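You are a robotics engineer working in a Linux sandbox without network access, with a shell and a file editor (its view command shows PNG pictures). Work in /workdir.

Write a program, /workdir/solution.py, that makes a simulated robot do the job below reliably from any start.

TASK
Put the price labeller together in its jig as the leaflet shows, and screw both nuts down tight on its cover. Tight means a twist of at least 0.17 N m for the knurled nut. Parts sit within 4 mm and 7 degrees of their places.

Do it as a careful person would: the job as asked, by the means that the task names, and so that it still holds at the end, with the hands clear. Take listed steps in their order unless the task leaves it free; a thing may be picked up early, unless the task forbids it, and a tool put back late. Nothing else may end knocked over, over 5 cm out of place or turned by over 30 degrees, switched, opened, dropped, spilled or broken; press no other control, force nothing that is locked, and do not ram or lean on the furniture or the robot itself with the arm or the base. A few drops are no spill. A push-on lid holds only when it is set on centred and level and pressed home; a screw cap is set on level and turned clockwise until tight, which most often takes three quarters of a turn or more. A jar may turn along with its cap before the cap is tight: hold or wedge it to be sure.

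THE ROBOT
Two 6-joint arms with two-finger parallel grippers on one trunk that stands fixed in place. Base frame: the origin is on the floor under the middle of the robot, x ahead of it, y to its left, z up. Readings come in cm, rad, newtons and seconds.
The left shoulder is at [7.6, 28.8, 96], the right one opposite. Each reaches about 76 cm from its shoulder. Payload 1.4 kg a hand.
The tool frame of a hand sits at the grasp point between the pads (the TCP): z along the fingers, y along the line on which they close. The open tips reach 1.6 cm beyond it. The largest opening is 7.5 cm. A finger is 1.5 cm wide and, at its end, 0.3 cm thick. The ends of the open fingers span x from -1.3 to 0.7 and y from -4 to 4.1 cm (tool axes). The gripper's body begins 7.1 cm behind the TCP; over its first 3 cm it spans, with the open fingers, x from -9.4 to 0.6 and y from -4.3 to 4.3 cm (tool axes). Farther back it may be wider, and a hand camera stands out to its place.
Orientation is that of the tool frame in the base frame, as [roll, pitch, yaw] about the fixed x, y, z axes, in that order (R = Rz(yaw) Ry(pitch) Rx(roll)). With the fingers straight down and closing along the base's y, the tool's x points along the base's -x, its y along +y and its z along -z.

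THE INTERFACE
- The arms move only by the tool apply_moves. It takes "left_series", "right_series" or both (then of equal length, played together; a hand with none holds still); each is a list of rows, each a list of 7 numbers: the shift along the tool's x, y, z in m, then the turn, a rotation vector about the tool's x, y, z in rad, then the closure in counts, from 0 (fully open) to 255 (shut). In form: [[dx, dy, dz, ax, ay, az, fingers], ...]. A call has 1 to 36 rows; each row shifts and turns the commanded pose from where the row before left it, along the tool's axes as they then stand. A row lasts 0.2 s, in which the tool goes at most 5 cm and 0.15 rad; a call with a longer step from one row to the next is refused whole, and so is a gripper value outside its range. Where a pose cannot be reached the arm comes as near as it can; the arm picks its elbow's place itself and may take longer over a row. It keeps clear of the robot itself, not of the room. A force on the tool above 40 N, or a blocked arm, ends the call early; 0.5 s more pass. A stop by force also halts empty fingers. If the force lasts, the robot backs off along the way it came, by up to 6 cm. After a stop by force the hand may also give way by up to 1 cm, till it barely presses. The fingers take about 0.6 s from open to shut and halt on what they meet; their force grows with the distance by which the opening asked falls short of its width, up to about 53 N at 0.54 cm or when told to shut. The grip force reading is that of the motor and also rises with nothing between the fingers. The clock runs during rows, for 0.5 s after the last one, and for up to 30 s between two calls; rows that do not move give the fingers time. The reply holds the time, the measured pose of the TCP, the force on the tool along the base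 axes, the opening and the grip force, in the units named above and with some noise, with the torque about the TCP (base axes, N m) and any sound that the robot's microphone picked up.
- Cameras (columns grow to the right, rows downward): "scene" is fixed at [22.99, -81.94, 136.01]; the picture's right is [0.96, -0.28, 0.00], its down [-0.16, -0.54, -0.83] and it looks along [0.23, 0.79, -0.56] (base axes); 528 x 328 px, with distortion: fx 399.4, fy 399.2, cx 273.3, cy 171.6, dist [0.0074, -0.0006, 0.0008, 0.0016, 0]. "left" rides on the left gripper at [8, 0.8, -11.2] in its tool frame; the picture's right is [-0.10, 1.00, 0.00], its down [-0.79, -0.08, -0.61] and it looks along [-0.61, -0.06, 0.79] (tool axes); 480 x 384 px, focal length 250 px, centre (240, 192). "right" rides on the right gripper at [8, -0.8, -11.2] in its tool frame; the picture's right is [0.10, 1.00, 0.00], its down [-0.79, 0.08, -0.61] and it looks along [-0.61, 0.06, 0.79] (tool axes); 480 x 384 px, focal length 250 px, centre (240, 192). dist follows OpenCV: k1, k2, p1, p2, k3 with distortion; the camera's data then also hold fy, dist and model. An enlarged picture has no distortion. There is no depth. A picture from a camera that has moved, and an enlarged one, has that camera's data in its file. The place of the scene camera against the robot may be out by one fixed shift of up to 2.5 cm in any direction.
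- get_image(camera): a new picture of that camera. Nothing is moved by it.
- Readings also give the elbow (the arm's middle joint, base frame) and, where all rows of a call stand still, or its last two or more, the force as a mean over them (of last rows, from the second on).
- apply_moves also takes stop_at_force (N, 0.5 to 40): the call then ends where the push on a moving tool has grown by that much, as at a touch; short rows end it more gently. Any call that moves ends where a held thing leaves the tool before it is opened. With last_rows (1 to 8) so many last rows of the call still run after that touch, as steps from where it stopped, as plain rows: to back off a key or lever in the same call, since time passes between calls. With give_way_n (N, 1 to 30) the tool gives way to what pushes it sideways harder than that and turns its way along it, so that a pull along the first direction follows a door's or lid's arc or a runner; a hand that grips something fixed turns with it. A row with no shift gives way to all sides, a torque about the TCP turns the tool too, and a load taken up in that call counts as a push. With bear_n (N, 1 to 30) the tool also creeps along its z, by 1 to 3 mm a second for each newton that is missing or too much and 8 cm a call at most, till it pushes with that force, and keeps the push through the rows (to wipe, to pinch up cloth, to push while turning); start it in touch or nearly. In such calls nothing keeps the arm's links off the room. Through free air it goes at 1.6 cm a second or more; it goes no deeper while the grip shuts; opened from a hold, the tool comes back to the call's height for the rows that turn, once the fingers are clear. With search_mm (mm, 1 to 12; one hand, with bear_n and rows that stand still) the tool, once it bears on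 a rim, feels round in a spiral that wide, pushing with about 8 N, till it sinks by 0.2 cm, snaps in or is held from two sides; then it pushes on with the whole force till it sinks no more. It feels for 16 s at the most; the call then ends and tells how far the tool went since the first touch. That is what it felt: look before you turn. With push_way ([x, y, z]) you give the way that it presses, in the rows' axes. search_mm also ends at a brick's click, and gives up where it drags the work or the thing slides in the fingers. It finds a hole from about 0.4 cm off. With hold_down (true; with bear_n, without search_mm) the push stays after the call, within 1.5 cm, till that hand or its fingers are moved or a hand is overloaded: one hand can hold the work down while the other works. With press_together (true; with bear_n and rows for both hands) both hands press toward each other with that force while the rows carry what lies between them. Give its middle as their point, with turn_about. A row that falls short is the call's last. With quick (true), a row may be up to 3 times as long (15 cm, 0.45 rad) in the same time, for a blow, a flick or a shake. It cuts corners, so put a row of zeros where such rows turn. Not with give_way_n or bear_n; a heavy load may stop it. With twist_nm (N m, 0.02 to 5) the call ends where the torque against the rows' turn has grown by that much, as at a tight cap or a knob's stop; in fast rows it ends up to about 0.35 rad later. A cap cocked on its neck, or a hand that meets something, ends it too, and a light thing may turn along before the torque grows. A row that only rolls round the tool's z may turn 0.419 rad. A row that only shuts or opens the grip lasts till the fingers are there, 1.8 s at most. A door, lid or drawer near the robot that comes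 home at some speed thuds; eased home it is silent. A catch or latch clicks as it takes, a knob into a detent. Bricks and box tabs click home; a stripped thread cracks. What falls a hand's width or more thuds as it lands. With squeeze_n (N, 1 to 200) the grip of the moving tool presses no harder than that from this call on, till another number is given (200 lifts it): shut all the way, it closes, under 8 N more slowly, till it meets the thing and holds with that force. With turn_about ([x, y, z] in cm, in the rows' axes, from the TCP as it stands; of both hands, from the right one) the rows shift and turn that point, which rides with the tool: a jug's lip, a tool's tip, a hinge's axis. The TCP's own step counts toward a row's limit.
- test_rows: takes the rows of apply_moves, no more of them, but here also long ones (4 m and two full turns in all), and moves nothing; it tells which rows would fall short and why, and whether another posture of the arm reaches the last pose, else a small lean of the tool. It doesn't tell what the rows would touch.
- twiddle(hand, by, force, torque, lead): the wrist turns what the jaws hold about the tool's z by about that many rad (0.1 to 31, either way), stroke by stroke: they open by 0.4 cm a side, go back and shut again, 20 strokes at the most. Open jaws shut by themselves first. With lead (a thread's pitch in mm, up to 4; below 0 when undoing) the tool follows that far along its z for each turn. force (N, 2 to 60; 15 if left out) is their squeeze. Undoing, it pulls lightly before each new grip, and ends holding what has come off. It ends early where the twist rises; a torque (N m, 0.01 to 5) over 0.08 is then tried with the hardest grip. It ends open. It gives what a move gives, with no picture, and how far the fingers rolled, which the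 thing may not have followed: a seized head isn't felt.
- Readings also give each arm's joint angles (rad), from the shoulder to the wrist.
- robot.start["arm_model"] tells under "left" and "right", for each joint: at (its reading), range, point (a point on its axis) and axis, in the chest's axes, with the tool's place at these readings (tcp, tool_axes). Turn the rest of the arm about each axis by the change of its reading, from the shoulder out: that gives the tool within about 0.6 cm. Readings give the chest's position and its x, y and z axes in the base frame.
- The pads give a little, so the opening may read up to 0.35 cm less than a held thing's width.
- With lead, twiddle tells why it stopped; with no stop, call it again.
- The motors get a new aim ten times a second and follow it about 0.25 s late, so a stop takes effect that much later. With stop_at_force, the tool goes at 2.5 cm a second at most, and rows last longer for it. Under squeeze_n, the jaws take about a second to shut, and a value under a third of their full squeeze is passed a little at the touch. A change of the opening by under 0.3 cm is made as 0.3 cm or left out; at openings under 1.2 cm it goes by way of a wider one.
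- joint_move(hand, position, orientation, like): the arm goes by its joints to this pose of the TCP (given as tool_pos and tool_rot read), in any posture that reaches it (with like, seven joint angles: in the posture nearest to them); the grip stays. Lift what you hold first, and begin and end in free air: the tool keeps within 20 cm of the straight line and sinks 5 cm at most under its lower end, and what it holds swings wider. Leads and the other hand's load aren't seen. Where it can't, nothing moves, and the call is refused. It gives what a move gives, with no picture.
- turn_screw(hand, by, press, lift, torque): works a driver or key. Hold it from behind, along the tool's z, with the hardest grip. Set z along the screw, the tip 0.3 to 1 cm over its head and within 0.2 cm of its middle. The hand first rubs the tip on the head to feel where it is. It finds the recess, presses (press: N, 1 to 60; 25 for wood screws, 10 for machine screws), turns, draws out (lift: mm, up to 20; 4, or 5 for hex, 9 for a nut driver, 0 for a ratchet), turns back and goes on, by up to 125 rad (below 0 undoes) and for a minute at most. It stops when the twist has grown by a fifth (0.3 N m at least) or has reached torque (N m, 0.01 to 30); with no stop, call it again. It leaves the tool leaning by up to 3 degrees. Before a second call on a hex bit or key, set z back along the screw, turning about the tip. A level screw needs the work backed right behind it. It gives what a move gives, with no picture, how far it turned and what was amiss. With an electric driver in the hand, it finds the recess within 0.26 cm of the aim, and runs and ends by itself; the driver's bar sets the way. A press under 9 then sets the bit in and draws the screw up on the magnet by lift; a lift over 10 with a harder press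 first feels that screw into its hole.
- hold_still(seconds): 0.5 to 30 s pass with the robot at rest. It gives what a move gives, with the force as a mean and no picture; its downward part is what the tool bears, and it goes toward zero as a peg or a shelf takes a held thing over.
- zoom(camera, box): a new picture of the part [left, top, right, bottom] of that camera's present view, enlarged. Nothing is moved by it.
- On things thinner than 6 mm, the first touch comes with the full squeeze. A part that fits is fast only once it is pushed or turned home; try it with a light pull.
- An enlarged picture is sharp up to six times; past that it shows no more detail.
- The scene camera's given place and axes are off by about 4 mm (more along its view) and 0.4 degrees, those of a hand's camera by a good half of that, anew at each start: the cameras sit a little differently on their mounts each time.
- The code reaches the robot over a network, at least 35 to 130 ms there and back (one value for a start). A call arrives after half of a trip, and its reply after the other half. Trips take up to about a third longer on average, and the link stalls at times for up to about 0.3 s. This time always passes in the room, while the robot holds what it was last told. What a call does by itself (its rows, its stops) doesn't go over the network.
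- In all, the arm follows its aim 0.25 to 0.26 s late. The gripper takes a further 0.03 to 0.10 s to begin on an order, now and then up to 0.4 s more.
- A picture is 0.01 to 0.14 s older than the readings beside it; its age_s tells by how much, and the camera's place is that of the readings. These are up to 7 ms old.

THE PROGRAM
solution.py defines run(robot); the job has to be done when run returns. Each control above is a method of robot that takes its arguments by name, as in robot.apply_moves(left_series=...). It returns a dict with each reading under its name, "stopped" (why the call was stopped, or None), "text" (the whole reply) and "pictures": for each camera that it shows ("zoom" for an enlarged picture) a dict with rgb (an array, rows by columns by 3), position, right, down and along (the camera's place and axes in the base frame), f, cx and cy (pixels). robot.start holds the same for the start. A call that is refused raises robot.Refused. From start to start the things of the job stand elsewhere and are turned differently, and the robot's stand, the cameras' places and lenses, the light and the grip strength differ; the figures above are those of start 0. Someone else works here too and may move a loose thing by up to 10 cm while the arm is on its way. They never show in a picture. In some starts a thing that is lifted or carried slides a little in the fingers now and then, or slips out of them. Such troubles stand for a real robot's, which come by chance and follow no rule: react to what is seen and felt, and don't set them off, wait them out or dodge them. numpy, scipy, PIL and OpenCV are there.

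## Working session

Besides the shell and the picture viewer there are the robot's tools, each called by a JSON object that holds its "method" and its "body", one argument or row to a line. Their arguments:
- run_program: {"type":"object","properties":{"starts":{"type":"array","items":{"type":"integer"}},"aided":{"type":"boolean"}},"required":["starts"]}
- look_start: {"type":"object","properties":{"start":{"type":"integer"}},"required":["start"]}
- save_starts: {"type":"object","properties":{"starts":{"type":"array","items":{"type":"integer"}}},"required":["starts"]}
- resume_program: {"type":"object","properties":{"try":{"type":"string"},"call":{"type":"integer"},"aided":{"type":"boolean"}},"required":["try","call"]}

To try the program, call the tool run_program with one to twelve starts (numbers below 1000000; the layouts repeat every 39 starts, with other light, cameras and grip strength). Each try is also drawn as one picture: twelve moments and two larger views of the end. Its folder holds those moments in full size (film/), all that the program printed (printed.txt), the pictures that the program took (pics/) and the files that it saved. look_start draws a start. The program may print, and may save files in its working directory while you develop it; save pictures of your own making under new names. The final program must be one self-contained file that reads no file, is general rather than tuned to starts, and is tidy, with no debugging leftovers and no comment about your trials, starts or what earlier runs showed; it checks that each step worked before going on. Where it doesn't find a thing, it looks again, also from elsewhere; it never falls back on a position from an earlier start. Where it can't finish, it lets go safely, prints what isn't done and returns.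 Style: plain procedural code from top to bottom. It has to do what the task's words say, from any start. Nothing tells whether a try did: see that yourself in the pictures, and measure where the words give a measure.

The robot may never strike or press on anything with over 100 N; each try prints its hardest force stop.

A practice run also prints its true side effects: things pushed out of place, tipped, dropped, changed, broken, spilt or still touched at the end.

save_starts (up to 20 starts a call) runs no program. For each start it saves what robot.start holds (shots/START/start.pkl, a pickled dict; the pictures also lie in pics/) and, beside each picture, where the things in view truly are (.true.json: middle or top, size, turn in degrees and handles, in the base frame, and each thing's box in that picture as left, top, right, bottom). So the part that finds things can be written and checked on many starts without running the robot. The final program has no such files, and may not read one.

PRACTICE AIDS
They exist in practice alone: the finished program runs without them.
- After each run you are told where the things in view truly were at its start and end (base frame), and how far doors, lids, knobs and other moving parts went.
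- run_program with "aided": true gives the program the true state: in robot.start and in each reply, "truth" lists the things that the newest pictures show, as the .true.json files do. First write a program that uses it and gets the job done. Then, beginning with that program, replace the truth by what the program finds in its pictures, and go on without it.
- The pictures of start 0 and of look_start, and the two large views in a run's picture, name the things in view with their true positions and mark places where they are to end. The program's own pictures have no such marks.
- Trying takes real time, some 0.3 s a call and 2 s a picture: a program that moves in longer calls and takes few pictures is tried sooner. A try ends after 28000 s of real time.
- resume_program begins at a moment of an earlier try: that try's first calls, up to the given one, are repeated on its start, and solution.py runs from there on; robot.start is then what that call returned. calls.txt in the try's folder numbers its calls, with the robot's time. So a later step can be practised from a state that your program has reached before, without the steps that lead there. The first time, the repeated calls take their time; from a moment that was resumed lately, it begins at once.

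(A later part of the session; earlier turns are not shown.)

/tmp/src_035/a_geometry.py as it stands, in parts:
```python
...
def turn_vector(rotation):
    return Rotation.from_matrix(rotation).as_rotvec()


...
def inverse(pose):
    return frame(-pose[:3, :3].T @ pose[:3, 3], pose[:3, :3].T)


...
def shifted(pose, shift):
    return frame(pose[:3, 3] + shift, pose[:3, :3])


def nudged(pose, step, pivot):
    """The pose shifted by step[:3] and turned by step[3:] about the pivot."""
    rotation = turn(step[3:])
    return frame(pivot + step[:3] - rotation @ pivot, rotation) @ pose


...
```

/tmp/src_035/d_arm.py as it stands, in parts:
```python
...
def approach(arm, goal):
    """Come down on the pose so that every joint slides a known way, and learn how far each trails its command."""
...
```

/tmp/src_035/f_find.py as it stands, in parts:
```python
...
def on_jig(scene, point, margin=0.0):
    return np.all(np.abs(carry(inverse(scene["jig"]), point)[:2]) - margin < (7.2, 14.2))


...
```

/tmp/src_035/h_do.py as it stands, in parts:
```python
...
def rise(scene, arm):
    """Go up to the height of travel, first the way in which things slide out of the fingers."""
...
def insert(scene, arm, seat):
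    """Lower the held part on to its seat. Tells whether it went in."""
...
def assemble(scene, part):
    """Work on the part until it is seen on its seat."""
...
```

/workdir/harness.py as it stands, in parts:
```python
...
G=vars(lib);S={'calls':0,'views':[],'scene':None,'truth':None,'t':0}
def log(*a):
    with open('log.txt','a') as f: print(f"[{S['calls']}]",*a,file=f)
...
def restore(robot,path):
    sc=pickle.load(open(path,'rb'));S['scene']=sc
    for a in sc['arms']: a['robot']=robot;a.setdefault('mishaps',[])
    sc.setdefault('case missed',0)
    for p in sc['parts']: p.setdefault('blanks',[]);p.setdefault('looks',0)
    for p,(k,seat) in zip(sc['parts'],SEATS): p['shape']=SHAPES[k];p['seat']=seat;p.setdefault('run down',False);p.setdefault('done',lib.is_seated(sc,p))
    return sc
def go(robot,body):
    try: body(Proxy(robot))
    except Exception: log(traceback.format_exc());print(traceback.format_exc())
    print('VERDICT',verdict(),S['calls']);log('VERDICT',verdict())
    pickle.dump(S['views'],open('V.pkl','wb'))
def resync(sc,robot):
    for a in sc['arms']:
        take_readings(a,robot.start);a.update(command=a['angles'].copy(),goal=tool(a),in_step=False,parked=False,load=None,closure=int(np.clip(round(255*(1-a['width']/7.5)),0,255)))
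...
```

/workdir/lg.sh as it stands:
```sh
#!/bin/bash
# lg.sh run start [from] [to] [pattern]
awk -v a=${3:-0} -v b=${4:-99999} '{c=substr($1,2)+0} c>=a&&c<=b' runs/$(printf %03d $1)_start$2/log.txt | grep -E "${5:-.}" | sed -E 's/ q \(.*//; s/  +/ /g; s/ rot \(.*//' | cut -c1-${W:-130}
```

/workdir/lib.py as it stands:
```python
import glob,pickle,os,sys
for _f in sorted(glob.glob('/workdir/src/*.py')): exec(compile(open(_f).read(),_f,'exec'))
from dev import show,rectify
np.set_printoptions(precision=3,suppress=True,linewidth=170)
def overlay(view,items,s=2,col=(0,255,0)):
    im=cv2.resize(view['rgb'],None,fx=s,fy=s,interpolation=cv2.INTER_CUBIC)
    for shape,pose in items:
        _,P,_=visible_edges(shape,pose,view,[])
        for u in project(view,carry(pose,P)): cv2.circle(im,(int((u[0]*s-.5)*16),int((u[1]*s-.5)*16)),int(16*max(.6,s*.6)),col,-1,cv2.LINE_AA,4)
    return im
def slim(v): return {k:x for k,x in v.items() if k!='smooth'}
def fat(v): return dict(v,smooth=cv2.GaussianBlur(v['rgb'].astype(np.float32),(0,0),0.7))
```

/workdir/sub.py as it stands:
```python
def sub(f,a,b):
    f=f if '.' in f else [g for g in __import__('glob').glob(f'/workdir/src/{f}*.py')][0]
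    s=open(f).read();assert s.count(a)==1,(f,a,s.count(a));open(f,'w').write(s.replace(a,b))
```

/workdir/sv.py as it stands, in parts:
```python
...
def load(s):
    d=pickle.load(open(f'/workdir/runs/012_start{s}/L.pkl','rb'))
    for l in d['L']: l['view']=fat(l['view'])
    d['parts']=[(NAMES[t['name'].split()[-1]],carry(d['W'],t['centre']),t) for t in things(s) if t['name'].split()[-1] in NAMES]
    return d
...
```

```bash
cd /workdir; cat src/c_fit.py src/c_room.py
```

```text
# ---------------------------------------------------------------- fitting a shape to pictures

def project(view, points):
    seen = carry(inverse(view["pose"]), points)
    return seen[..., :2] / np.maximum(seen[..., 2:], 1e-3) * view["f"] + view["centre"]


def sample(image, pixels):
    pixels = (pixels - 0.5).astype(np.float32)
    return cv2.remap(image, pixels[..., 0], pixels[..., 1], cv2.INTER_LINEAR, borderMode=cv2.BORDER_REPLICATE)


def in_picture(view, pixels, border=0):
    height, width = view["rgb"].shape[:2]
    return np.all((pixels > border) & (pixels < (width - border, height - border)), axis=-1)


def rod_outline(radius, half, height, eye):
    """The contour of a rod that lies along y."""
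    away, towards = np.hypot(eye[0], eye[2] - height), np.arctan2(eye[2] - height, eye[0])
    graze = np.arccos(min(1.0, radius / away))
    marks = [(towards + side * graze, y, 0) for side in (-1, 1) for y in np.linspace(0.2 - half, half - 0.2, 18)]
    for end in (-half, half):
        facing = (eye[1] - end) * end > 0
        marks += [(towards + facing * np.pi + angle, end, 1) for angle in np.linspace(-1.1, 1.1, 14)]
    angle, y, across = np.transpose(marks)
    return (np.c_[radius * np.cos(angle), y, height + radius * np.sin(angle)],
            np.c_[-across * np.sin(angle), 1 - across, across * np.cos(angle)])


def outline(shape, eye):
    """The shape's edges and the contours of its round parts, in its own frame."""
    if "rod" in shape:
        return rod_outline(*shape["rod"], eye)
    points, tangents = [shape["points"]], [shape["tangents"]]
    for x, y, radius, low, high in shape["barrels"]:
        away = np.hypot(eye[0] - x, eye[1] - y)
        bearing = np.arctan2(eye[1] - y, eye[0] - x)
        for side in (-1, 1):
            angle = bearing + side * np.arccos(min(1.0, radius / away))
            z = np.linspace(low, high, 10)[1:-1]
            points.append(np.c_[0 * z + x + radius * np.cos(angle), 0 * z + y + radius * np.sin(angle), z])
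            tangents.append(np.tile(UP, (len(z), 1)))
    return np.vstack(points), np.vstack(tangents)


def visible_edges(shape, pose, view, blockers):
    eye = view["pose"][:3, 3]
    own_eye = carry(inverse(pose), eye)
    points, tangents = outline(shape, own_eye)
    world = carry(pose, points)
    keep = np.flatnonzero(in_picture(view, project(view, world), 4) & ((world - eye) @ view["pose"][:3, 2] > 2))
    keep = keep[~hidden(points[keep], own_eye, [] if "rod" in shape else shape["solids"])]
    keep = keep[~hidden(world[keep], eye, view["blockers"] + list(blockers), grow=0.08)]
    return keep, points[keep], tangents[keep]


def edge_strength(view, pixels, normals, reach):
    """How strong an edge is at each offset along each normal, from 0 to 1."""
    offsets = np.arange(-reach - 1, reach + 2)
    across = pixels[:, None] + offsets[None, :, None] * normals[:, None]
    along = np.c_[-normals[:, 1], normals[:, 0]][:, None]
    colours = sum(sample(view["smooth"], across + k * along) for k in (-2, -1, 0, 1, 2)) / 5
    change = np.linalg.norm(colours[:, 2:] - colours[:, :-2], axis=2)
    return change / (change + 0.12 * colours[:, 1:-1].max(2) + 6)


def edge_terms(view, pose, points, tangents, pivot):
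    """Pixels and normals of edge points, and how a step of the pose moves them along these normals."""
    world = carry(pose, points)
    pixels = project(view, world)
    along = unit(project(view, world + 0.01 * tangents @ pose[:3, :3].T) - pixels)
    normals = np.c_[-along[:, 1], along[:, 0]]
    seen = carry(inverse(view["pose"]), world)
    slope = np.c_[normals, -np.sum(normals * seen[:, :2], 1) / seen[:, 2]] * view["f"] / seen[:, 2:]
    slope = slope @ view["pose"][:3, :3].T
    return pixels, normals, np.c_[slope, np.cross(world - pivot, slope)]


def nearest_edges(strength, width):
    """Offset and strength of the likeliest edge on each profile."""
    reach = strength.shape[1] // 2
    offsets = np.arange(-reach, reach + 1)
    peaks = np.zeros_like(strength)
    inner = strength[:, 1:-1]
    peaks[:, 1:-1] = inner * (inner >= strength[:, :-2]) * (inner > strength[:, 2:]) * (inner > 0.17)
    best = np.clip(np.argmax(peaks * np.exp(-0.5 * (offsets / width) ** 2), 1), 1, 2 * reach - 1)
    rows = np.arange(len(best))
    before, at, after = (s / (1 - s) for s in (strength[rows, best + k] for k in (-1, 0, 1)))
    return offsets[best] + 0.5 * (before - after) / np.minimum(before - 2 * at + after, -1e-6), peaks[rows, best]


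def coarse_step(terms, information, reach):
    """The step of the pose that lays most edge points on edges, by an annealed random search."""
    random = np.random.default_rng(0)
    mean, spread = np.zeros(6), np.linalg.inv(information)
    for blur in (0.3, 0.2, 0.14, 0.1, 0.07, 0.05):
        steps = mean + random.standard_normal((500, 6)) @ np.linalg.cholesky(spread).T
        score = np.zeros(len(steps))
        for strength, slope in terms:
            half = strength.shape[1] // 2
            soft = ndimage.maximum_filter1d(strength, 1 + 2 * int(0.5 * blur * half * min(1, 0.8 / reach)), axis=1)
            soft = ndimage.gaussian_filter1d(soft, max(0.5, 0.4 * blur * half * min(1, 0.8 / reach)), axis=1)
            soft[:, [0, -1]] = np.median(soft)
            index = np.clip(np.rint(slope @ steps.T).astype(int) + half, 0, 2 * half)
            score += np.take_along_axis(soft, index, 1).sum(0)
        best = steps[np.argsort(-score)[:30]]
        mean, spread = best.mean(0), 1.3 * np.cov(best.T) + 0.03 * spread
    return best[0]


def fit_shape(shape, pose, views, spread, reach=0.5, pivot=None, blockers=(), axes=np.eye(3)):
    """Move the shape onto the edges in the views.

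    The spread is the uncertainty of the given pose: three shifts and three turns about the pivot, along the
    given axes. Gives the pose, the share of its visible edges that the views bear out, and their number.
    """
    start = pose
    pivot = pose[:3, 3] if pivot is None else pivot
    both = np.kron(np.eye(2), axes)
    information = both @ np.diag(1 / np.square(spread)) @ both.T
    widths = [width for width in (reach, reach / 2.5) if width > 0.2] + [0.15, 0.1, 0.05, 0.03]
    for width in widths:
        if width >= 0.1:
            edges = [(view, *visible_edges(shape, pose, view, blockers)[1:]) for view in views]
            edges = [entry for entry in edges if len(entry[1]) > 3]
            if not edges:
                return pose, 0.0, 0
        terms, slopes, offsets, strengths, scales = [], [], [], [], []
        for view, points, tangents in edges:
            pixels, normals, slope = edge_terms(view, pose, points, tangents, pivot)
            per_cm = np.median(np.linalg.norm(slope[:, :3], axis=1))
            soft = max(max(width, shape["rough"]) * per_cm, 1.2)
            strength = edge_strength(view, pixels, normals, int(soft if width > 0.2 else 2 * soft) + 2)
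            offset, peak = nearest_edges(strength, soft)
            terms.append((strength, slope))
            slopes.append(slope)
            offsets.append(offset)
            strengths.append(peak)
            scales.append(np.full(len(offset), max(0.4 * soft, 0.6)))
        if width > 0.2:
            pose = nudged(pose, coarse_step(terms, information * (reach / width) ** 2, width), pivot)
            continue
        slope, offset, peak, scale = (np.concatenate(part) for part in (slopes, offsets, strengths, scales))
        moved = np.r_[carry(pose @ inverse(start), pivot) - pivot, difference(pose, start)[3:]]
        step = np.zeros(6)
        for _ in range(5):
            weight = peak / (1 + ((offset - slope @ step) / scale) ** 2) ** 2 / (2 * scale) ** 2
            step = np.linalg.solve((slope.T * weight) @ slope + information,
                                   (slope.T * weight) @ offset - information @ moved)
        pose = nudged(pose, step, pivot)
    return pose, np.mean((np.abs(offset - slope @ step) < 2 * scale) & (peak > 0.25)), len(offset)


# ---------------------------------------------------------------- keeping clear of things

def new_thing(kind, shape, pose, berth=0.0):
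    """Something in the room; the hands keep the berth from it on top of their usual clearance."""
    return put({"kind": kind, "shape": shape, "berth": berth}, pose)


def put(thing, pose):
    points = carry(pose, thing["shape"]["points"])
    thing.update(pose=pose, points=points, solids=placed(thing["shape"]["solids"], pose),
                 low=points.min(0) - thing["berth"] - 1, high=points.max(0) + thing["berth"] + 1)
    return thing


def others(things, *left_out):
    return [thing for thing in things if not any(thing is one for one in left_out)]


def room(things, shape, pose):
    """How far the shape at this pose stays from the table and the things, up to 1 cm."""
    points = carry(pose, shape["points"])
    low, high = points.min(0), points.max(0)
    gap = min(1.0, low[2] - TABLE)
    for thing in things:
        if gap > 0 and np.all(thing["low"] < high) and np.all(thing["high"] > low):
            near = points[np.all((points > thing["low"]) & (points < thing["high"]), 1)]
            theirs = carry(inverse(pose), thing["points"][thing["points"][:, 2] > low[2] - 1])
            gap = min(gap, min(clearance(near, thing["solids"]), clearance(theirs, shape["solids"])) - thing["berth"])
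    return gap


def support(things, point):
    """The height of the table or board at this point."""
    for thing in things:
        if thing["kind"] == "board" and np.all(np.abs(carry(inverse(thing["pose"]), point)[:2]) < (14.8, 9.8)):
            return TABLE + 0.8
    return TABLE
```

```bash
cd /workdir; ./lg.sh 35 52 385 500 | grep -v "jig\|approach" | head -70; echo; ./lg.sh 35 50 645 690 | grep -v "approach" | head -30; echo;  ./lg.sh 35 56 640 680 | grep -v "approach"| head -30
```

```text
[389] identify lever 0.86 (-3.5,-4.8,2.6) y-0 T2
[389] LOCATED lever True [('(-3.9,-5.3,2.7)', 0)]
[389] DONE lever (-0.2,-0.3,-0.6) t=661
[389] SNAP 4
[395] identify spring 0.86 (1.6,-5.5,3.2) y-1 T0
[395] LOCATED spring True [('(1.3,-6.0,3.3)', 17)]
[395] DONE spring (-0.1,-0.0,-0.4) t=672
[395] SNAP 5
[395] PLAN cover right cost 1.6 pitch 35 open 6.2 seat
[399] sight cover 0.81 (-1.1,-1.7,1.4) deg(-0.5,-0.2,0.2)
[403] move z9.3 (0.1,0.4,-3.2) F (-0.3,1.2,-1.9) w4.85
[403] pick cover True w 4.85/5.00
[404] sight cover 0.77 (-0.3,0.2,-2.4) deg(0.4,-0.0,0.1)
[407] sight cover 0.83 (0.2,-0.1,-0.7) deg(0.1,0.3,0.3)
[408] off (-3.9,-1.9,28.0)
[410] sight cover 0.80 (0.1,-0.1,-0.2) deg(0.1,-0.0,0.1)
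[411] off (0.4,-0.0,27.8)
[413] move z7.3 (-0.2,-0.4,-0.0) F (-0.6,-0.1,-0.2) w4.85
[414] move z5.6 (6.1,0.0,15.4) F (-0.1,-0.3,4.7) w4.85
[415] feel (9.4,2.7,15.7)
[416] move z9.3 (0.6,0.0,-1.3) F (-0.3,-0.3,-0.6) w4.85
[418] sight cover 0.80 (0.0,-0.0,-0.3) deg(-0.0,0.4,0.1)
[419] off (-1.8,0.6,29.1)
[421] sight cover 0.79 (0.1,-0.0,-0.2) deg(0.0,0.0,0.0)
[422] off (-1.1,-0.2,25.4)
[424] move z7.3 (-0.4,0.5,0.6) F (-0.3,-0.5,0.4) w4.85
[425] move z5.6 (6.0,0.8,16.7) F (-1.0,-0.2,3.4) w4.85
[426] feel (8.9,2.7,16.3)
[427] move z9.3 (0.6,0.3,-1.4) F (-0.6,0.0,-1.6) w4.85
[429] sight cover 0.80 (0.1,-0.0,-0.3) deg(-0.4,0.6,0.1)
[430] off (-0.1,0.7,31.7)
[432] sight cover 0.80 (-0.1,0.1,0.1) deg(0.4,-0.3,-0.1)
[433] off (-0.8,-0.1,24.5)
[435] move z7.3 (0.4,0.7,1.6) F (0.3,0.2,0.5) w4.85
[436] move z5.6 (5.6,1.9,16.0) F (0.2,0.0,4.0) w4.85
[437] feel (8.6,2.7,16.3)
[438] move z9.3 (1.5,-0.6,0.4) F (0.3,-0.3,-1.3) w4.85
[440] sight cover 0.84 (0.1,0.0,-0.2) deg(-0.3,0.5,0.2)
[441] off (0.2,0.6,33.0)
[443] sight cover 0.80 (-0.1,-0.0,0.1) deg(0.4,-0.3,-0.1)
[444] off (-0.7,-0.9,24.3)
[446] move z7.3 (-0.1,-0.4,1.8) F (0.3,0.9,0.7) w4.85
[447] move z5.6 (6.1,0.3,15.7) F (1.0,1.4,3.6) w4.85
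[448] feel (8.6,2.3,16.1)
[449] move z9.3 (0.7,-0.3,-0.5) F (-0.3,-0.2,-1.6) w4.85
[449] insert False
[452] move z4.1 (-1.4,0.6,-1.4) F (-0.7,-0.5,-0.2) w4.85
[453] relax (0.2,0.2,0.9) F (-2.1,0.3,0.3)
[455] move z9.3 (1.7,-0.6,0.8) F (-1.2,0.9,-1.6) w5.55
[460] identify cover 0.89 (-4.2,-31.8,2.0) y-134 T1
[460] LOCATED cover True [('(-4.9,-32.1,2.1)', 0)]
[460] PLAN cover right cost 1.7 pitch 35 open 6.2 seat
[464] sight cover 0.90 (0.1,-1.6,1.3) deg(-0.6,-0.2,0.1)
[468] move z9.3 (-1.5,-0.2,-3.9) F (-0.1,-0.9,-1.3) w4.85
[468] pick cover True w 4.85/5.00
[469] sight cover 0.84 (-1.2,0.1,-0.9) deg(-0.6,-0.0,0.1)
[472] sight cover 0.87 (-0.1,0.1,-0.4) deg(0.1,0.2,0.2)
[473] off (-2.0,-1.3,28.0)
[475] sight cover 0.89 (0.1,-0.1,-0.0) deg(-0.0,-0.1,-0.1)
[476] off (-0.9,-1.8,24.8)
[478] move z7.5 (-0.4,-0.1,-0.3) F (0.3,0.4,-0.7) w4.85
[479] move z5.8 (-0.2,0.4,3.5) F (-1.5,-0.3,0.6) w4.85
[479] insert True
[480] relax (-0.1,0.6,0.9) F (3.0,1.0,-1.3)
[482] move z7.3 (2.9,1.9,3.4) F (0.3,0.1,-0.4) w5.55
[484] move z9.3 (3.5,2.8,8.6) F (5.9,1.6,-1.2) w5.55
[491] identify cover 0.80 (0.2,0.0,4.4) y0 T0
[491] LOCATED cover True [('(-0.0,-0.5,4.4)', 0)]
[491] DONE cover (0.1,-1.0,0.7) t=856
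[491] SNAP 7

[647] jig 0.61 n396 (0.6,-1.1,-0.0) mrad(-3.1,1.1,0.9)
[647] identify nut 0.90 (1.7,-10.1,5.0) y-41 T0
[647] LOCATED nut True [('(0.9,-10.2,5.0)', 0), ('(-10.9,-17.5,0.6)', 0)]
[647] TIGHT [([47.6, -9.1, 79.0], -74.0, 0), ([35.9, -16.5, 74.6], -23.0, 0)]
[647] PLAN nut left cost 1.0 pitch 28 open 3.6 seat
[652] sight nut 0.98 (0.3,-0.8,0.8) deg(-0.1,-0.1,-0.0)
[657] STOPPED apply_moves stopped in row 7 (left hand): the held thing left the tool; the commanded pose is now the measured one
[657] move z9.3 (1.0,-1.7,-8.4) F (0.8,0.1,-0.5) w0.00
[657] pick nut False w 0.00/2.36
[658] relax (-1.2,-0.3,-0.9) F (0.9,-1.5,-0.4)
[660] move z11.0 (0.4,-0.3,1.3) F (2.2,-3.5,-0.2) w0.80
[666] identify nut 0.18 (-12.4,-18.1,7.1) y120 T86
[672] identify nut 0.93 (-9.3,-17.2,0.9) y30 T1
[672] SEARCH nut True
[672] LOCATED nut True [('(0.9,-10.2,5.0)', 0), ('(-10.0,-17.1,0.6)', 0)]
[672] PLAN nut left cost 1.0 pitch 28 open 3.6 seat
[677] sight nut 1.00 (1.0,0.3,1.1) deg(-0.2,0.0,-0.0)
[681] move z9.3 (0.5,3.4,-1.2) F (-0.1,0.5,-0.4) w2.24
[681] pick nut True w 2.24/2.36
[682] sight nut 1.00 (0.7,-0.0,0.1) deg(-0.0,0.1,0.0)
[685] sight nut 0.97 (0.4,-0.0,-0.3) deg(0.1,0.1,-0.0)
[686] jig 0.61 n470 (0.0,0.1,-1.1) mrad(-0.2,-0.2,3.4)
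[686] off (-1.1,1.4,11.2)
[688] sight nut 0.97 (0.2,0.0,-0.2) deg(0.0,0.1,-0.0)
[689] jig 0.60 n459 (-0.5,-0.9,-0.6) mrad(0.4,-0.1,3.1)
[689] off (-1.5,1.0,5.7)

[640] sight nut 1.00 (-0.4,2.4,-0.2) deg(0.1,0.3,-0.0)
[644] move z9.3 (-1.8,1.6,-2.0) F (-0.8,-0.4,-0.8) w2.24
[644] pick nut True w 2.24/2.36
[645] sight nut 1.00 (-2.4,0.1,-1.5) deg(0.0,-0.1,-0.0)
[646] STOPPED apply_moves stopped in row 9 (right hand): the held thing left the tool; the commanded pose is now the measured one
[647] relax (0.1,-0.5,0.3) F (-1.3,0.1,-0.9)
[653] jig 0.72 n448 (0.4,0.2,0.4) mrad(-0.5,0.5,2.2)
[656] jig 0.69 n570 (1.8,-1.2,-0.4) mrad(-2.6,4.0,2.3)
[656] identify nut 0.27 (1.2,-13.1,8.2) y95 T89
[661] jig 0.74 n596 (1.7,-1.0,0.1) mrad(-0.9,1.1,1.2)
[664] jig 0.65 n165 (2.0,-1.8,-0.3) mrad(-1.3,1.8,-0.8)
[664] identify nut 0.98 (4.5,-13.6,1.9) y-31 T1
[664] SEARCH nut True
[664] LOCATED nut True [('(2.8,10.0,5.0)', 0), ('(3.6,-14.2,1.9)', 0)]
[664] PLAN nut right cost 0.3 pitch 8 open 3.6 seat
[668] sight nut 0.99 (0.6,-0.1,0.1) deg(-0.0,0.6,0.0)
[672] move z3.9 (0.8,0.5,-1.6) F (-0.9,-0.3,-0.4) w2.24
[673] jig 0.52 n211 (0.8,0.5,-0.1) mrad(0.2,2.8,-0.7)
[674] move z9.3 (-0.8,0.9,-2.4) F (-2.8,-1.0,-2.0) w2.24
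[674] pick nut True w 2.24/2.36
[675] sight nut 1.00 (-2.1,0.1,-1.7) deg(0.0,-0.1,-0.0)
[678] sight nut 0.99 (0.0,0.0,-0.1) deg(-0.0,-0.1,-0.0)
[679] jig 0.67 n496 (-0.1,1.0,-0.3) mrad(-0.4,3.7,1.2)
[679] off (-0.3,-0.9,12.3)
```

```bash
cd /workdir; for d in runs/0{27,28,29,33,34,35}_start*; do echo -n "${d#runs/}: "; awk '/PLAN cover/{on=1} /DONE cover/{on=0} on&&/ feel |insert|move z5|move z6.[0-2]/{printf "%s ", $0}' $d/log.txt | sed -E 's/\[[0-9]+\] +//g; s/ F \([^)]*\) w[0-9.]+//g; s/move //g' | cut -c1-200; echo; done | grep -v '^$' | head -60; python - <<'EOF'
import pickle,sys
sys.path.insert(0,'/workdir')
from lib import *
V=pickle.load(open('/workdir/runs/035_start52/V.pkl','rb'))
for v in V:
    if 404<=v['call']<=477 and v['fits']:
        k,p,s,_=v['fits'][0]
        t=[(x['centre'],x['yaw'],x['tilt']) for x in v['truth'] if ('cover' in x['name'] and 'board' not in x['name']) or 'case' in x['name']]
        print(v['call'],k,round(s,2),p[:3,3].round(2),np.degrees(turn_vector(p[:3,:3])).round(2),t)
EOF
```

```text
027_start0: 
027_start10: 
027_start11: 
027_start12: 
027_start13: 
027_start3: z5.7 (-1.0,0.9,5.0) insert True 
027_start6: z5.6 (0.0,0.9,3.7) insert True 
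027_start9: 
028_start10: z5.9 (0.8,0.6,3.2) insert True 
028_start11: 
028_start12: z6.0 (1.3,-1.1,2.6) insert True 
028_start13: z5.8 (0.5,0.4,3.7) insert True 
028_start16: 
028_start18: z5.8 (0.5,-0.2,4.7) insert True 
028_start5: z5.8 (-0.2,-0.3,2.9) insert True 
028_start9: z5.9 (0.6,0.7,3.5) insert True 
029_start0: z5.7 (0.3,0.6,3.4) insert True 
029_start11: z5.9 (-0.3,1.2,3.8) insert True 
029_start14: z5.9 (-0.2,0.4,3.9) insert True 
029_start15: z5.9 (0.8,0.4,3.5) insert True 
029_start16: z5.9 (0.2,0.3,9.6) feel (0.8,-0.1,4.3) insert True 
029_start17: z5.8 (0.0,0.2,3.8) insert True 
029_start19: z5.7 (-0.7,0.0,5.4) insert True 
029_start7: z5.7 (1.3,0.3,3.8) insert True 
033_start1: z5.7 (0.5,0.4,4.7) insert True 
033_start2: z6.0 (0.7,0.4,3.7) insert True 
033_start3: 
033_start4: z5.8 (-0.2,-0.2,3.7) insert True 
033_start6: z5.6 (-0.0,0.2,4.3) insert True 
033_start8: z5.6 (-0.0,1.2,4.2) insert True 
034_start12: z5.9 (0.1,0.2,3.8) insert True 
034_start15: z5.9 (0.3,-0.6,3.5) insert True 
034_start18: z5.7 (-0.4,0.8,4.3) insert True 
034_start5: z5.8 (0.5,-0.2,3.2) insert True 
034_start7: z5.4 (2.0,0.3,14.4) feel (4.2,0.9,15.0) z5.3 (5.8,0.5,14.6) feel (5.7,1.1,14.9) z5.4 (3.9,-0.0,14.7) feel (4.4,0.7,14.6) z5.3 (4.4,-0.9,14.7) feel (4.9,1.0,15.2) insert False z5.8 (0.4,0.9,3.3) insert
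034_start9: 
035_start39: z5.9 (-0.1,-0.4,3.3) insert True 
035_start44: z5.8 (0.5,0.2,3.9) insert True 
035_start45: z5.8 (0.2,-0.3,3.3) insert True 
035_start48: z5.7 (1.0,0.1,3.8) insert True 
035_start50: z5.8 (0.7,-0.6,14.9) feel (6.6,1.5,15.5) z5.8 (0.4,0.7,4.0) insert True 
035_start52: z5.6 (6.1,0.0,15.4) feel (9.4,2.7,15.7) z5.6 (6.0,0.8,16.7) feel (8.9,2.7,16.3) z5.6 (5.6,1.9,16.0) feel (8.6,2.7,16.3) z5.6 (6.1,0.3,15.7) feel (8.6,2.3,16.1) insert False z5.8 (-0.2,0.4,3.5) insert 
035_start55: z5.7 (0.1,0.9,3.6) insert True 
035_start56: z5.8 (0.1,0.7,3.4) insert True 
404 cover 0.77 [ 52.52 -35.28  80.06] [  -0.52    0.18 -133.57] [([51.8, -35.8, 81.2], 136.0, 0)]
407 cover 0.83 [55.85 -3.77 79.88] [-0.34  1.13  0.22] [([56.0, -4.1, 81.1], -90.0, 0), ([56.2, -4.0, 77.3], -90.0, 0)]
408 case 0.88 [56.24 -3.57 74.07] [0.05 0.1  0.73] [([56.0, -4.1, 81.1], -90.0, 0), ([56.2, -4.0, 77.3], -90.0, 0)]
410 cover 0.8 [56.33 -3.59 79.82] [ 0.   -0.12  0.7 ] [([56.4, -3.9, 81.0], -90.0, 1), ([56.2, -4.0, 77.3], -90.0, 0)]
411 case 0.9 [56.28 -3.59 74.04] [0.02 0.09 0.74] [([56.4, -3.9, 81.0], -90.0, 1), ([56.2, -4.0, 77.3], -90.0, 0)]
418 cover 0.8 [56.13 -3.52 79.96] [-0.13  0.6   0.88] [([56.2, -3.9, 81.1], -89.0, 0), ([56.2, -4.0, 77.3], -90.0, 0)]
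419 case 0.86 [56.31 -3.58 74.05] [-0.02  0.07  0.8 ] [([56.2, -3.9, 81.1], -89.0, 0), ([56.2, -4.0, 77.3], -90.0, 0)]
421 cover 0.79 [56.2  -3.62 79.55] [-0.35  0.38  0.91] [([56.3, -3.9, 80.8], -89.0, 0), ([56.2, -4.0, 77.3], -90.0, 0)]
422 case 0.83 [56.31 -3.6  74.01] [0.02 0.09 0.78] [([56.3, -3.9, 80.8], -89.0, 0), ([56.2, -4.0, 77.3], -90.0, 0)]
429 cover 0.8 [56.28 -3.52 80.22] [-0.02  0.61  0.79] [([56.4, -3.8, 81.4], -90.0, 1), ([56.2, -4.0, 77.3], -90.0, 0)]
430 case 0.84 [56.28 -3.59 74.05] [-0.03  0.05  0.8 ] [([56.4, -3.8, 81.4], -90.0, 1), ([56.2, -4.0, 77.3], -90.0, 0)]
432 cover 0.8 [56.23 -3.61 79.49] [-0.12 -0.03  0.69] [([56.3, -3.9, 80.7], -89.0, 1), ([56.2, -4.0, 77.3], -90.0, 0)]
433 case 0.9 [56.3  -3.6  74.04] [0.06 0.12 0.75] [([56.3, -3.9, 80.7], -89.0, 1), ([56.2, -4.0, 77.3], -90.0, 0)]
440 cover 0.84 [56.3  -3.55 80.33] [0.05 0.57 0.84] [([56.4, -3.9, 81.5], -90.0, 1), ([56.2, -4.0, 77.3], -90.0, 0)]
441 case 0.91 [56.28 -3.61 74.04] [-0.03  0.1   0.8 ] [([56.4, -3.9, 81.5], -90.0, 1), ([56.2, -4.0, 77.3], -90.0, 0)]
443 cover 0.8 [56.2  -3.63 79.5 ] [-0.14 -0.31  0.46] [([56.3, -4.0, 80.7], -90.0, 1), ([56.2, -4.0, 77.3], -90.0, 0)]
444 case 0.89 [56.26 -3.53 74.06] [0.09 0.15 0.77] [([56.3, -4.0, 80.7], -90.0, 1), ([56.2, -4.0, 77.3], -90.0, 0)]
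460 cover 0.22 [ 51.09 -36.06  76.76] [ -28.58   -4.5  -127.28] [([51.7, -35.7, 76.1], 136.0, 0), ([56.2, -4.0, 77.3], -90.0, 0)]
464 cover 0.9 [ 52.55 -35.33  74.83] [  -0.11   -0.78 -133.13] [([51.7, -35.7, 76.1], 136.0, 0)]
469 cover 0.84 [ 52.4  -35.4   79.86] [  -0.27   -0.36 -132.74] [([51.6, -35.7, 81.1], 136.0, 1)]
472 cover 0.87 [56.07 -3.71 79.85] [-0.41  0.78  0.3 ] [([56.0, -4.2, 81.2], -91.0, 1), ([56.2, -4.0, 77.3], -90.0, 0)]
473 case 0.84 [56.27 -3.58 74.05] [0.05 0.07 0.74] [([56.0, -4.2, 81.2], -91.0, 1), ([56.2, -4.0, 77.3], -90.0, 0)]
475 cover 0.89 [56.21 -3.71 79.55] [-0.21  0.19  0.87] [([56.1, -4.2, 80.9], -90.0, 1), ([56.2, -4.0, 77.3], -90.0, 0)]
476 case 0.77 [56.3  -3.53 74.07] [-0.02  0.    0.81] [([56.1, -4.2, 80.9], -90.0, 1), ([56.2, -4.0, 77.3], -90.0, 0)]
```

```bash
cd /workdir; cat > /tmp/e2.py <<'EOF'
import sys; sys.path.insert(0,'/workdir')
from sub import sub
sub('h_do','''    entry = HANDLING[kind]["entry"]
    for _ in range(4):''','''    entry = HANDLING[kind]["entry"]
    # The cover is hollow, so the studs reach its holes well after they have passed its edge.
    caught = 0.6 if kind == "cover" else entry - 0.8
    for _ in range(4):''')
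sub('h_do','''for height in (entry - 0.8, -0.3) if entry > 1 else (-0.3,):''','''for height in (caught, -0.3) if caught > 0 else (-0.3,):''')
sub('h_do','''    if not on_jig(scene, low[:3, 3]) or low[2, 3] > TABLE + 7:''','''    if low[2, 3] > TABLE + 7 or not on_jig(scene, low[:3, 3]):''')
sub('f_find','''    if scene["case missed"] > 6:
''','''    if scene["case missed"] > 6:
        scene["case missed"] = 0
''')
sub('z_run','''(robot.Refused, LookupError) as''','''(robot.Refused, LookupError, ValueError, cv2.error) as''')
EOF
python /tmp/e2.py; cat > solution.py <<'EOF'
import sys; sys.path.insert(0,'/workdir')
from harness import *
def body(robot):
    sc=restore(robot,'/workdir/runs/035_start52/scene_5.pkl');resync(sc,robot)
    for a in sc['arms']: a['parked']=a['name']=='left' and a['goal'][1,3]>35
    robot.get_image(camera='scene')
    lib.assemble(sc,sc['parts'][6])
def run(robot): go(robot,body)
EOF
grep -n "SNAP" runs/035_start52/log.txt | tr '\n' ' '; sed -n 393,398p runs/035_start52/calls.txt | cut -c1-150
```

```text
10:[167] SNAP 0 39:[197] SNAP 1 69:[228] SNAP 2 99:[259] SNAP 3 133:[293] SNAP 4 169:[329] SNAP 5 200:[362] SNAP 6 206:[370] SNAP 1 212:[376] SNAP 2 218:[382] SNAP 3 224:[389] SNAP 4 230:[395] SNAP 5 327:[491] SNAP 7 359:[523] SNAP 8 443:[705] SNAP 9 393 671.8 s apply_moves
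394 671.9 s zoom
395 672.0 s zoom
396 688.5 s apply_moves
397 692.1 s apply_moves
398 694.5 s apply_moves
```

{"method": "resume_program", "body": {
  "try": "035_start52",
  "call": 395,
  "aided": true
}}

```text
start 52: the program ran to its end; ended at 720 s after 34 calls; force stops 0; side effects: none; picture: runs/036_start52/film.png
truly, at the start (base frame, cm): label roll middle [43.0, 37.0, 75.7], turned 115.0 degrees; feed wheel middle [66.5, 4.3, 75.0], turned -138.0 degrees; ink roller middle [34.6, 36.4, 75.0], turned 132.0 degrees; print head middle [55.0, 30.5, 75.9], turned -90.0 degrees; return spring middle [42.2, 14.4, 75.0], turned 84.0 degrees; squeeze lever middle [64.4, 24.2, 75.8], turned -41.0 degrees; labeller cover middle [51.7, -35.8, 76.1], turned 136.0 degrees; knurled nut middle [44.0, -14.9, 74.6], turned 161.0 degrees; knurled nut middle [42.2, 1.8, 74.6], turned 99.0 degrees; labeller parts board middle [53.5, 26.0, 75.2], turned -90.0 degrees; labeller jig middle [56.0, -4.0, 75.2], turned -90.0 degrees; labeller case middle [56.2, -3.9, 77.3], turned -90.0 degrees; cover board middle [50.8, -33.8, 74.8], turned -84.0 degrees
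truly, at the end (base frame, cm): label roll middle [57.6, -2.4, 76.8], turned -13.0 degrees; ink roller middle [53.4, 5.3, 76.7], turned 93.0 degrees; print head middle [57.5, 3.6, 76.8], turned -90.0 degrees; return spring middle [57.6, -9.5, 77.3], turned 90.0 degrees; squeeze lever middle [52.4, -8.9, 76.7], turned -90.0 degrees; labeller cover middle [56.3, -4.0, 78.4], turned -90.0 degrees; knurled nut middle [44.0, -14.9, 74.6], turned 161.0 degrees; knurled nut middle [42.2, 1.8, 74.6], turned 99.0 degrees; labeller case middle [56.2, -4.0, 77.3], turned -90.0 degrees; labeller jig middle [56.0, -4.0, 75.2], turned -90.0 degrees; cover board middle [50.8, -33.8, 74.8], turned -84.0 degrees; labeller leaflet middle [83.8, -5.4, 87.3], turned -85.0 degrees; labeller parts board middle [53.5, 26.0, 75.2], turned -90.0 degrees; bleach ticket middle [58.6, 57.2, 77.1], turned -90.0 degrees
truly, parts that move: yellow display tray left inner wall turns from 90 (shut) to 0 (open) degrees: 0 at the start, 0 to 0 on the way, 0 at the end; yellow display tray left wall top turns from 90 (shut) to 0 (open) degrees: 0 at the start, 0 to 0 on the way, 0 at the end; yellow display tray left front ear turns from 90 (shut) to 0 (open) degrees: 0 at the start, 0 to 0 on the way, 0 at the end; yellow display tray left outer wall turns from 90 (shut) to 0 (open) degrees: 0 at the start, 0 to 0 on the way, 0 at the end
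VERDICT head 1 roller 1 wheel 1 lever 1 spring 1 roll 1 cover 1 nut 132!! nut 132!! 34
```

```bash
cd /workdir; W=150 ./lg.sh 36 52 | head -40
```

```text
[1] PLAN cover right cost 1.6 pitch 35 open 6.2 seat
[5] approach (-0.8,1.0,0.8)
[6] sight cover 0.82 (-1.2,-1.4,1.2) deg(-0.4,-0.1,0.1)
[7] approach (0.1,-0.3,0.0)
[8] approach (-1.0,-0.5,-1.9)
[9] approach (0.3,-0.4,-0.9)
[11] move z9.3 (-0.6,0.2,-3.8) F (0.4,-0.5,-1.0) w4.85
[11] pick cover True w 4.85/5.00
[12] sight cover 0.76 (-0.3,0.1,-1.3) deg(0.1,-0.2,0.0)
[14] approach (-2.0,-2.3,-3.2)
[15] sight cover 0.76 (-0.2,-0.0,0.5) deg(0.1,-0.2,-0.0)
[16] jig 0.89 n227 (0.5,-0.7,0.5) mrad(0.9,2.0,-0.2)
[16] off (-2.4,-1.5,27.7)
[17] approach (-1.2,-1.3,-3.4)
[18] sight cover 0.76 (-0.1,-0.0,0.2) deg(0.0,-0.1,-0.0)
[19] jig 0.77 n222 (0.9,-0.7,-0.2) mrad(0.6,0.9,-0.9)
[19] off (-1.5,-1.3,23.6)
[20] approach (-1.1,0.2,-1.1)
[21] move z6.6 (-0.3,0.1,-1.4) F (0.0,0.3,0.0) w4.85
[22] move z5.7 (0.9,0.6,3.5) F (0.1,-0.3,1.0) w4.85
[22] insert True
[23] relax (-1.0,0.8,0.9) F (-2.6,-1.9,-0.6)
[25] move z7.2 (2.8,1.9,3.8) F (0.0,0.0,-1.1) w5.55
[26] jig 0.90 n133 (-0.0,0.5,0.9) mrad(0.5,1.1,-0.2)
[27] move z9.3 (3.0,2.5,5.4) F (1.2,0.3,-0.3) w5.55
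[31] jig 0.86 n240 (0.4,-0.4,0.7) mrad(-1.1,0.0,-0.4)
[34] jig 0.89 n370 (-0.1,0.7,0.0) mrad(-0.7,0.1,2.2)
[34] identify cover 0.80 (0.3,0.0,4.4) y0 T0
[34] LOCATED cover True [('(0.1,-0.5,4.4)', 0)]
[34] DONE cover (0.5,-0.9,0.9) t=720
[34] SNAP 7
[34] VERDICT head 1 roller 1 wheel 1 lever 1 spring 1 roll 1 cover 1 nut 132!! nut 132!!
```

```bash
cd /workdir; cat > solution.py <<'EOF'
import sys; sys.path.insert(0,'/workdir')
from harness import *
def body(robot):
    sc=restore(robot,'/workdir/runs/035_start52/scene_5.pkl');resync(sc,robot)
    for a in sc['arms']: a['parked']=a['name']=='left' and a['goal'][1,3]>35
    robot.get_image(camera='scene')
    hv=G['hover'];ins=G['insert'];B={}
    def hover(scene,arm,seat,h):
        g=hv(scene,arm,seat,h);b=B.pop('b',None)
        if b is None or g is None: return g
        g=nudged(g,np.r_[b[0],b[1],0,0,0,b[2]],g[:3,3]);lib.approach(arm,shifted(g@inverse(arm['held']),h*UP));return g
    def insert(scene,arm,seat):
        for b in [(.3,.2,0),(-.3,.1,0),(0,-.35,0),(.35,0,.01),(0,0,.025),(-.2,-.2,-.012)]:
            B['b']=b;log('BIAS',b);ins(scene,arm,seat);lib.rise(scene,arm)
        return ins(scene,arm,seat)
    G['hover']=hover;G['insert']=insert
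    lib.assemble(sc,sc['parts'][6])
def run(robot): go(robot,body)
EOF
```

```text
(no output)
```

{"method": "resume_program", "body": {
  "try": "035_start52",
  "call": 395,
  "aided": true
}}

```text
start 52: the program ran to its end; ended at 1431 s after 500 calls; force stops 0; side effects: none; picture: runs/037_start52/film.png
truly, at the start (base frame, cm): label roll middle [43.0, 37.0, 75.7], turned 115.0 degrees; feed wheel middle [66.5, 4.3, 75.0], turned -138.0 degrees; ink roller middle [34.6, 36.4, 75.0], turned 132.0 degrees; print head middle [55.0, 30.5, 75.9], turned -90.0 degrees; return spring middle [42.2, 14.4, 75.0], turned 84.0 degrees; squeeze lever middle [64.4, 24.2, 75.8], turned -41.0 degrees; labeller cover middle [51.7, -35.8, 76.1], turned 136.0 degrees; knurled nut middle [44.0, -14.9, 74.6], turned 161.0 degrees; knurled nut middle [42.2, 1.8, 74.6], turned 99.0 degrees; labeller parts board middle [53.5, 26.0, 75.2], turned -90.0 degrees; labeller jig middle [56.0, -4.0, 75.2], turned -90.0 degrees; labeller case middle [56.2, -3.9, 77.3], turned -90.0 degrees; cover board middle [50.8, -33.8, 74.8], turned -84.0 degrees
truly, at the end (base frame, cm): squeeze lever middle [52.4, -8.8, 76.7], turned -90.0 degrees; labeller cover middle [56.2, -4.0, 78.4], turned -90.0 degrees; knurled nut middle [44.0, -14.9, 74.6], turned 161.0 degrees; knurled nut middle [42.2, 1.8, 74.6], turned 99.0 degrees; labeller case middle [56.2, -4.0, 77.3], turned -90.0 degrees; labeller jig middle [56.0, -4.0, 75.2], turned -90.0 degrees; labeller parts board middle [53.5, 26.0, 75.2], turned -90.0 degrees; labeller leaflet middle [83.8, -5.4, 87.3], turned -85.0 degrees; cover board middle [50.8, -33.8, 74.8], turned -84.0 degrees; bleach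 ticket middle [58.6, 57.2, 77.1], turned -90.0 degrees
truly, parts that move: yellow display tray left inner wall turns from 90 (shut) to 0 (open) degrees: 0 at the start, 0 to 0 on the way, 0 at the end; yellow display tray left front ear turns from 90 (shut) to 0 (open) degrees: 0 at the start, 0 to 0 on the way, 0 at the end; yellow display tray left wall top turns from 90 (shut) to 0 (open) degrees: 0 at the start, 0 to 0 on the way, 0 at the end
VERDICT head 1 roller 1 wheel 1 lever 1 spring 1 roll 1 cover 0 nut 132!! nut 132!! 500
```

```bash
cd /workdir; W=150 ./lg.sh 37 52 0 999 "BIAS|move z[56]|feel|insert|LIFT|DRIFT|STOP|VERD|Err" | head -70
```

```text
[13] BIAS (0.3, 0.2, 0)
[25] move z6.7 (2.1,0.5,7.5) F (0.9,1.6,1.3) w4.85
[26] feel (3.1,1.0,7.1)
[38] move z6.7 (3.2,0.5,7.5) F (1.5,0.7,1.3) w4.85
[39] feel (3.6,1.1,7.2)
[48] move z6.7 (2.3,1.0,8.2) F (-0.6,-0.2,2.5) w4.85
[49] feel (2.7,1.3,7.3)
[58] move z6.7 (2.1,1.2,7.6) F (-4.1,-1.2,-0.9) w4.85
[59] feel (3.0,1.7,7.7)
[60] insert False
[60] BIAS (-0.3, 0.1, 0)
[69] move z6.7 (2.7,1.0,7.6) F (-1.7,-1.6,1.4) w4.85
[70] feel (2.4,1.8,7.0)
[79] move z6.7 (2.4,1.1,7.2) F (0.0,-0.2,0.6) w4.85
[80] feel (3.7,1.8,7.0)
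[89] move z6.7 (2.9,1.0,7.3) F (0.4,-0.3,1.7) w4.85
[90] feel (2.8,1.1,6.9)
[102] move z6.7 (3.1,0.8,7.6) F (0.0,0.6,1.7) w4.85
[103] feel (3.5,1.1,7.3)
[104] insert False
[104] BIAS (0, -0.35, 0)
[113] move z6.7 (3.2,0.7,7.5) F (-0.9,0.4,1.4) w4.85
[114] feel (3.6,0.7,6.8)
[126] move z6.7 (2.9,1.0,7.5) F (1.4,0.7,1.5) w4.85
[127] feel (2.9,1.1,7.1)
[136] move z6.7 (2.4,1.2,7.2) F (0.0,1.4,1.8) w4.85
[137] feel (3.5,0.4,6.9)
[149] move z6.7 (2.1,1.0,7.0) F (0.3,0.4,1.2) w4.85
[150] feel (3.3,0.5,7.2)
[151] insert False
[151] BIAS (0.35, 0, 0.01)
[160] move z6.7 (2.7,0.6,6.8) F (-2.1,-0.7,0.9) w4.85
[161] feel (3.6,0.4,7.1)
[173] move z6.6 (3.2,0.9,7.1) F (-0.2,-0.2,1.1) w4.85
[174] feel (3.4,1.0,7.1)
[186] move z6.7 (2.8,0.9,7.7) F (-0.9,0.4,1.3) w4.85
[187] feel (3.5,0.3,6.7)
[196] move z6.7 (2.5,0.5,7.3) F (0.1,0.5,1.1) w4.85
[197] feel (2.9,0.8,6.5)
[198] insert False
[198] BIAS (0, 0, 0.025)
[210] move z6.7 (3.3,0.7,7.6) F (0.0,-0.5,0.6) w4.85
[211] feel (3.9,0.6,7.1)
[223] move z6.7 (2.6,0.8,7.1) F (0.2,-0.2,1.0) w4.85
[224] feel (3.5,1.3,6.9)
[236] move z6.7 (1.8,0.1,6.6) F (-1.7,-0.7,2.1) w4.85
[237] feel (3.8,0.8,6.5)
[249] move z6.6 (2.8,0.6,7.8) F (-1.1,-0.8,0.9) w4.85
[250] feel (3.5,0.2,7.2)
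[251] insert False
[251] BIAS (-0.2, -0.2, -0.012)
[260] move z6.6 (-0.5,-0.0,-0.6) F (-0.6,0.8,0.3) w4.85
[261] move z5.7 (0.7,1.1,4.8) F (-0.5,-0.4,-0.2) w4.85
[261] insert True
[272] move z6.6 (3.7,-0.4,7.7) F (-0.8,-0.2,2.5) w4.85
[273] feel (4.0,0.7,7.5)
[285] move z6.6 (3.4,0.1,7.7) F (-0.3,0.3,1.1) w4.85
[286] feel (4.5,1.1,7.6)
[295] move z6.6 (3.8,0.8,8.0) F (-0.3,0.4,1.4) w4.85
[296] feel (4.5,1.9,7.8)
[308] move z6.6 (3.4,0.3,8.1) F (0.3,-0.1,0.9) w4.85
[309] feel (3.3,1.4,7.6)
[310] insert False
[331] BIAS (0.3, 0.2, 0)
[340] move z6.9 (2.1,-0.0,5.4) F (-0.3,0.5,2.3) w4.85
[341] feel (1.8,1.2,6.0)
[350] move z6.9 (1.0,-0.2,2.1) F (-0.1,-0.1,0.6) w4.85
[351] move z6.0 (1.3,-0.5,3.4) F (-5.6,-1.8,0.1) w4.85
[351] insert True
[354] BIAS (-0.3, 0.1, 0)
```

```bash
cd /workdir; W=150 ./lg.sh 37 52 350 999 "BIAS|move z[56]|feel|insert|LIFT|DRIFT|STOP|VERD|Err" | head -60;  ./lg.sh 37 52 0 60 "sight|off|PLAN"; ./lg.sh 37 52 310 352 "sight|off|PLAN"; cat vv.py; python vv.py -s 1.5 37:52:33,349
```

```text
[350] move z6.9 (1.0,-0.2,2.1) F (-0.1,-0.1,0.6) w4.85
[351] move z6.0 (1.3,-0.5,3.4) F (-5.6,-1.8,0.1) w4.85
[351] insert True
[354] BIAS (-0.3, 0.1, 0)
[363] move z6.9 (1.7,0.2,4.1) F (0.7,0.0,0.8) w4.85
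[364] feel (0.1,1.9,5.1)
[373] move z6.8 (-1.0,-0.8,-0.0) F (-1.3,0.0,-0.5) w4.85
[374] move z5.9 (-0.4,-0.4,3.4) F (-0.7,0.5,1.0) w4.85
[374] insert True
[377] BIAS (0, -0.35, 0)
[386] move z6.8 (2.1,0.0,5.8) F (-3.1,-0.4,1.8) w4.85
[387] feel (3.3,1.9,6.3)
[399] move z6.8 (0.1,-0.2,1.4) F (-1.0,0.0,-0.6) w4.85
[400] move z5.9 (0.2,-0.2,3.8) F (1.9,1.5,2.2) w4.85
[400] insert True
[403] BIAS (0.35, 0, 0.01)
[415] move z6.8 (2.5,0.8,6.0) F (-4.1,-1.7,0.4) w4.85
[416] feel (3.5,2.1,6.3)
[428] move z6.8 (0.7,-0.1,0.9) F (1.3,1.2,0.4) w4.85
[429] move z5.9 (1.2,0.2,3.4) F (0.6,-0.5,1.0) w4.85
[429] insert True
[432] BIAS (0, 0, 0.025)
[441] move z6.8 (2.3,0.6,6.8) F (0.9,1.2,1.9) w4.85
[442] feel (2.2,0.8,6.4)
[451] move z6.8 (2.2,0.8,7.5) F (4.8,1.7,0.8) w4.85
[452] feel (3.1,2.6,6.4)
[461] move z6.8 (0.2,-0.0,1.0) F (-0.3,0.5,-0.4) w4.85
[462] move z5.9 (0.4,0.0,3.7) F (-1.4,-0.4,1.0) w4.85
[462] insert True
[465] BIAS (-0.2, -0.2, -0.012)
[474] move z6.9 (1.1,0.6,5.5) F (-2.7,-2.0,-0.6) w4.85
[475] feel (1.1,1.5,3.7)
[476] move z6.0 (0.6,1.1,3.1) F (-0.7,0.9,0.8) w4.85
[476] insert True
[487] move z6.8 (0.4,-0.2,0.5) F (-0.6,-0.4,-0.6) w4.85
[488] move z5.9 (0.5,0.1,3.5) F (0.7,0.4,2.1) w4.85
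[488] insert True
[500] VERDICT head 1 roller 1 wheel 1 lever 1 spring 1 roll 1 cover 0 nut 132!! nut 132!!
[1] PLAN cover right cost 1.6 pitch 35 open 6.2 seat
[6] sight cover 0.83 (-1.6,-1.4,1.3) deg(-0.4,-0.0,0.2)
[12] sight cover 0.79 (0.5,0.2,-1.8) deg(0.4,0.1,0.2)
[15] sight cover 0.78 (0.3,0.0,-0.5) deg(-0.1,0.2,0.1)
[16] off (-3.8,-3.4,26.3)
[18] sight cover 0.79 (-0.0,0.0,-0.1) deg(0.1,0.1,0.1)
[19] off (-0.8,-0.2,27.1)
[21] sight cover 0.80 (0.1,-0.1,-0.0) deg(0.0,-0.1,-0.0)
[22] off (-1.0,0.1,26.6)
[29] sight cover 0.79 (0.1,-0.1,-0.3) deg(-0.0,0.5,0.0)
[30] off (-1.7,0.5,30.9)
[32] sight cover 0.81 (-0.0,0.0,0.0) deg(0.0,0.0,0.0)
[33] off (-1.2,-0.2,25.6)
[35] sight cover 0.79 (0.0,-0.0,-0.0) deg(-0.0,0.0,0.0)
[36] off (-1.2,0.8,25.3)
[42] sight cover 0.77 (0.0,-0.0,-0.4) deg(-0.1,0.7,0.1)
[43] off (-0.8,-1.0,30.7)
[45] sight cover 0.77 (-0.0,0.0,-0.1) deg(0.1,-0.1,-0.0)
[46] off (0.7,0.2,26.6)
[52] sight cover 0.78 (0.0,0.1,-0.2) deg(-0.4,0.7,0.1)
[53] off (-1.1,-0.6,31.0)
[55] sight cover 0.79 (-0.1,0.0,0.2) deg(0.4,-0.3,-0.1)
[56] off (-1.2,-0.4,24.4)
[321] PLAN cover right cost 1.6 pitch 33 open 6.2 seat
[325] sight cover 0.91 (0.6,-1.5,1.6) deg(-0.0,-0.3,-0.0)
[330] sight cover 0.84 (0.1,0.1,-0.1) deg(-0.3,0.2,0.3)
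[333] sight cover 0.91 (-0.3,-0.5,-0.2) deg(-0.7,0.3,-1.0)
[334] off (-4.9,0.5,28.2)
[336] sight cover 0.90 (-0.1,0.1,0.0) deg(-0.0,0.1,0.1)
[337] off (-2.9,-0.1,22.3)
[344] sight cover 0.91 (0.1,-0.0,0.1) deg(0.3,-0.0,-0.3)
[345] off (-1.4,-0.0,30.7)
[347] sight cover 0.90 (0.0,0.0,0.0) deg(0.0,-0.0,-0.0)
[348] off (-0.5,-0.9,25.3)
"""vv.py [-s scale] [-n] run:start:call ... -> /tmp/a.png"""
from lib import *
from PIL import Image
_C={}
def V(run,s):
    if (run,s) not in _C: _C[run,s]=pickle.load(open(f'/workdir/runs/{int(run):03d}_start{s}/V.pkl','rb'))
    return _C[run,s]
def getv(run,s,c):
    e=min(V(run,s),key=lambda e:abs(e['call']-c));v=fat(e['view']);rgb=v['rgb']
    vv,u=np.mgrid[4:rgb.shape[0]:8,4:rgb.shape[1]:8];rays=np.c_[(np.c_[u.ravel(),vv.ravel()]-v['centre'])/v['f'],np.ones(u.size)]
    cov=hidden(carry(v['pose'],25*rays),v['pose'][:3,3],v['blockers'],grow=.25);v['free']=cv2.resize((~cov).reshape(u.shape).astype(np.float32),rgb.shape[1::-1])
    return e,v
if __name__=='__main__':
    A=sys.argv[1:];sc=.7;no=False;ims=[]
    if A[0]=='-s': sc=float(A[1]);A=A[2:]
    if A[0]=='-n': no=True;A=A[1:]
    for a in A:
        run,s,cs=a.split(':')
        for c in cs.split(','):
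            e,v=getv(run,s,int(c))
            im=overlay(v,[] if no else [(CASE if f[0]=='case' else SHAPES[f[0]],f[1]) for f in e['fits']],sc)
            im=cv2.resize(im,(int(480*sc),int(384*sc)));cv2.putText(im,f"{s}:{e['call']}",(3,14),0,.5,(255,255,0),1);ims.append(im)
    n=min(len(ims),int(1400/480/sc));ims+=[ims[0]*0]*(-len(ims)%n)
    Image.fromarray(np.vstack([np.hstack(ims[i:i+n]) for i in range(0,len(ims),n)])).save('/tmp/a.png')
```

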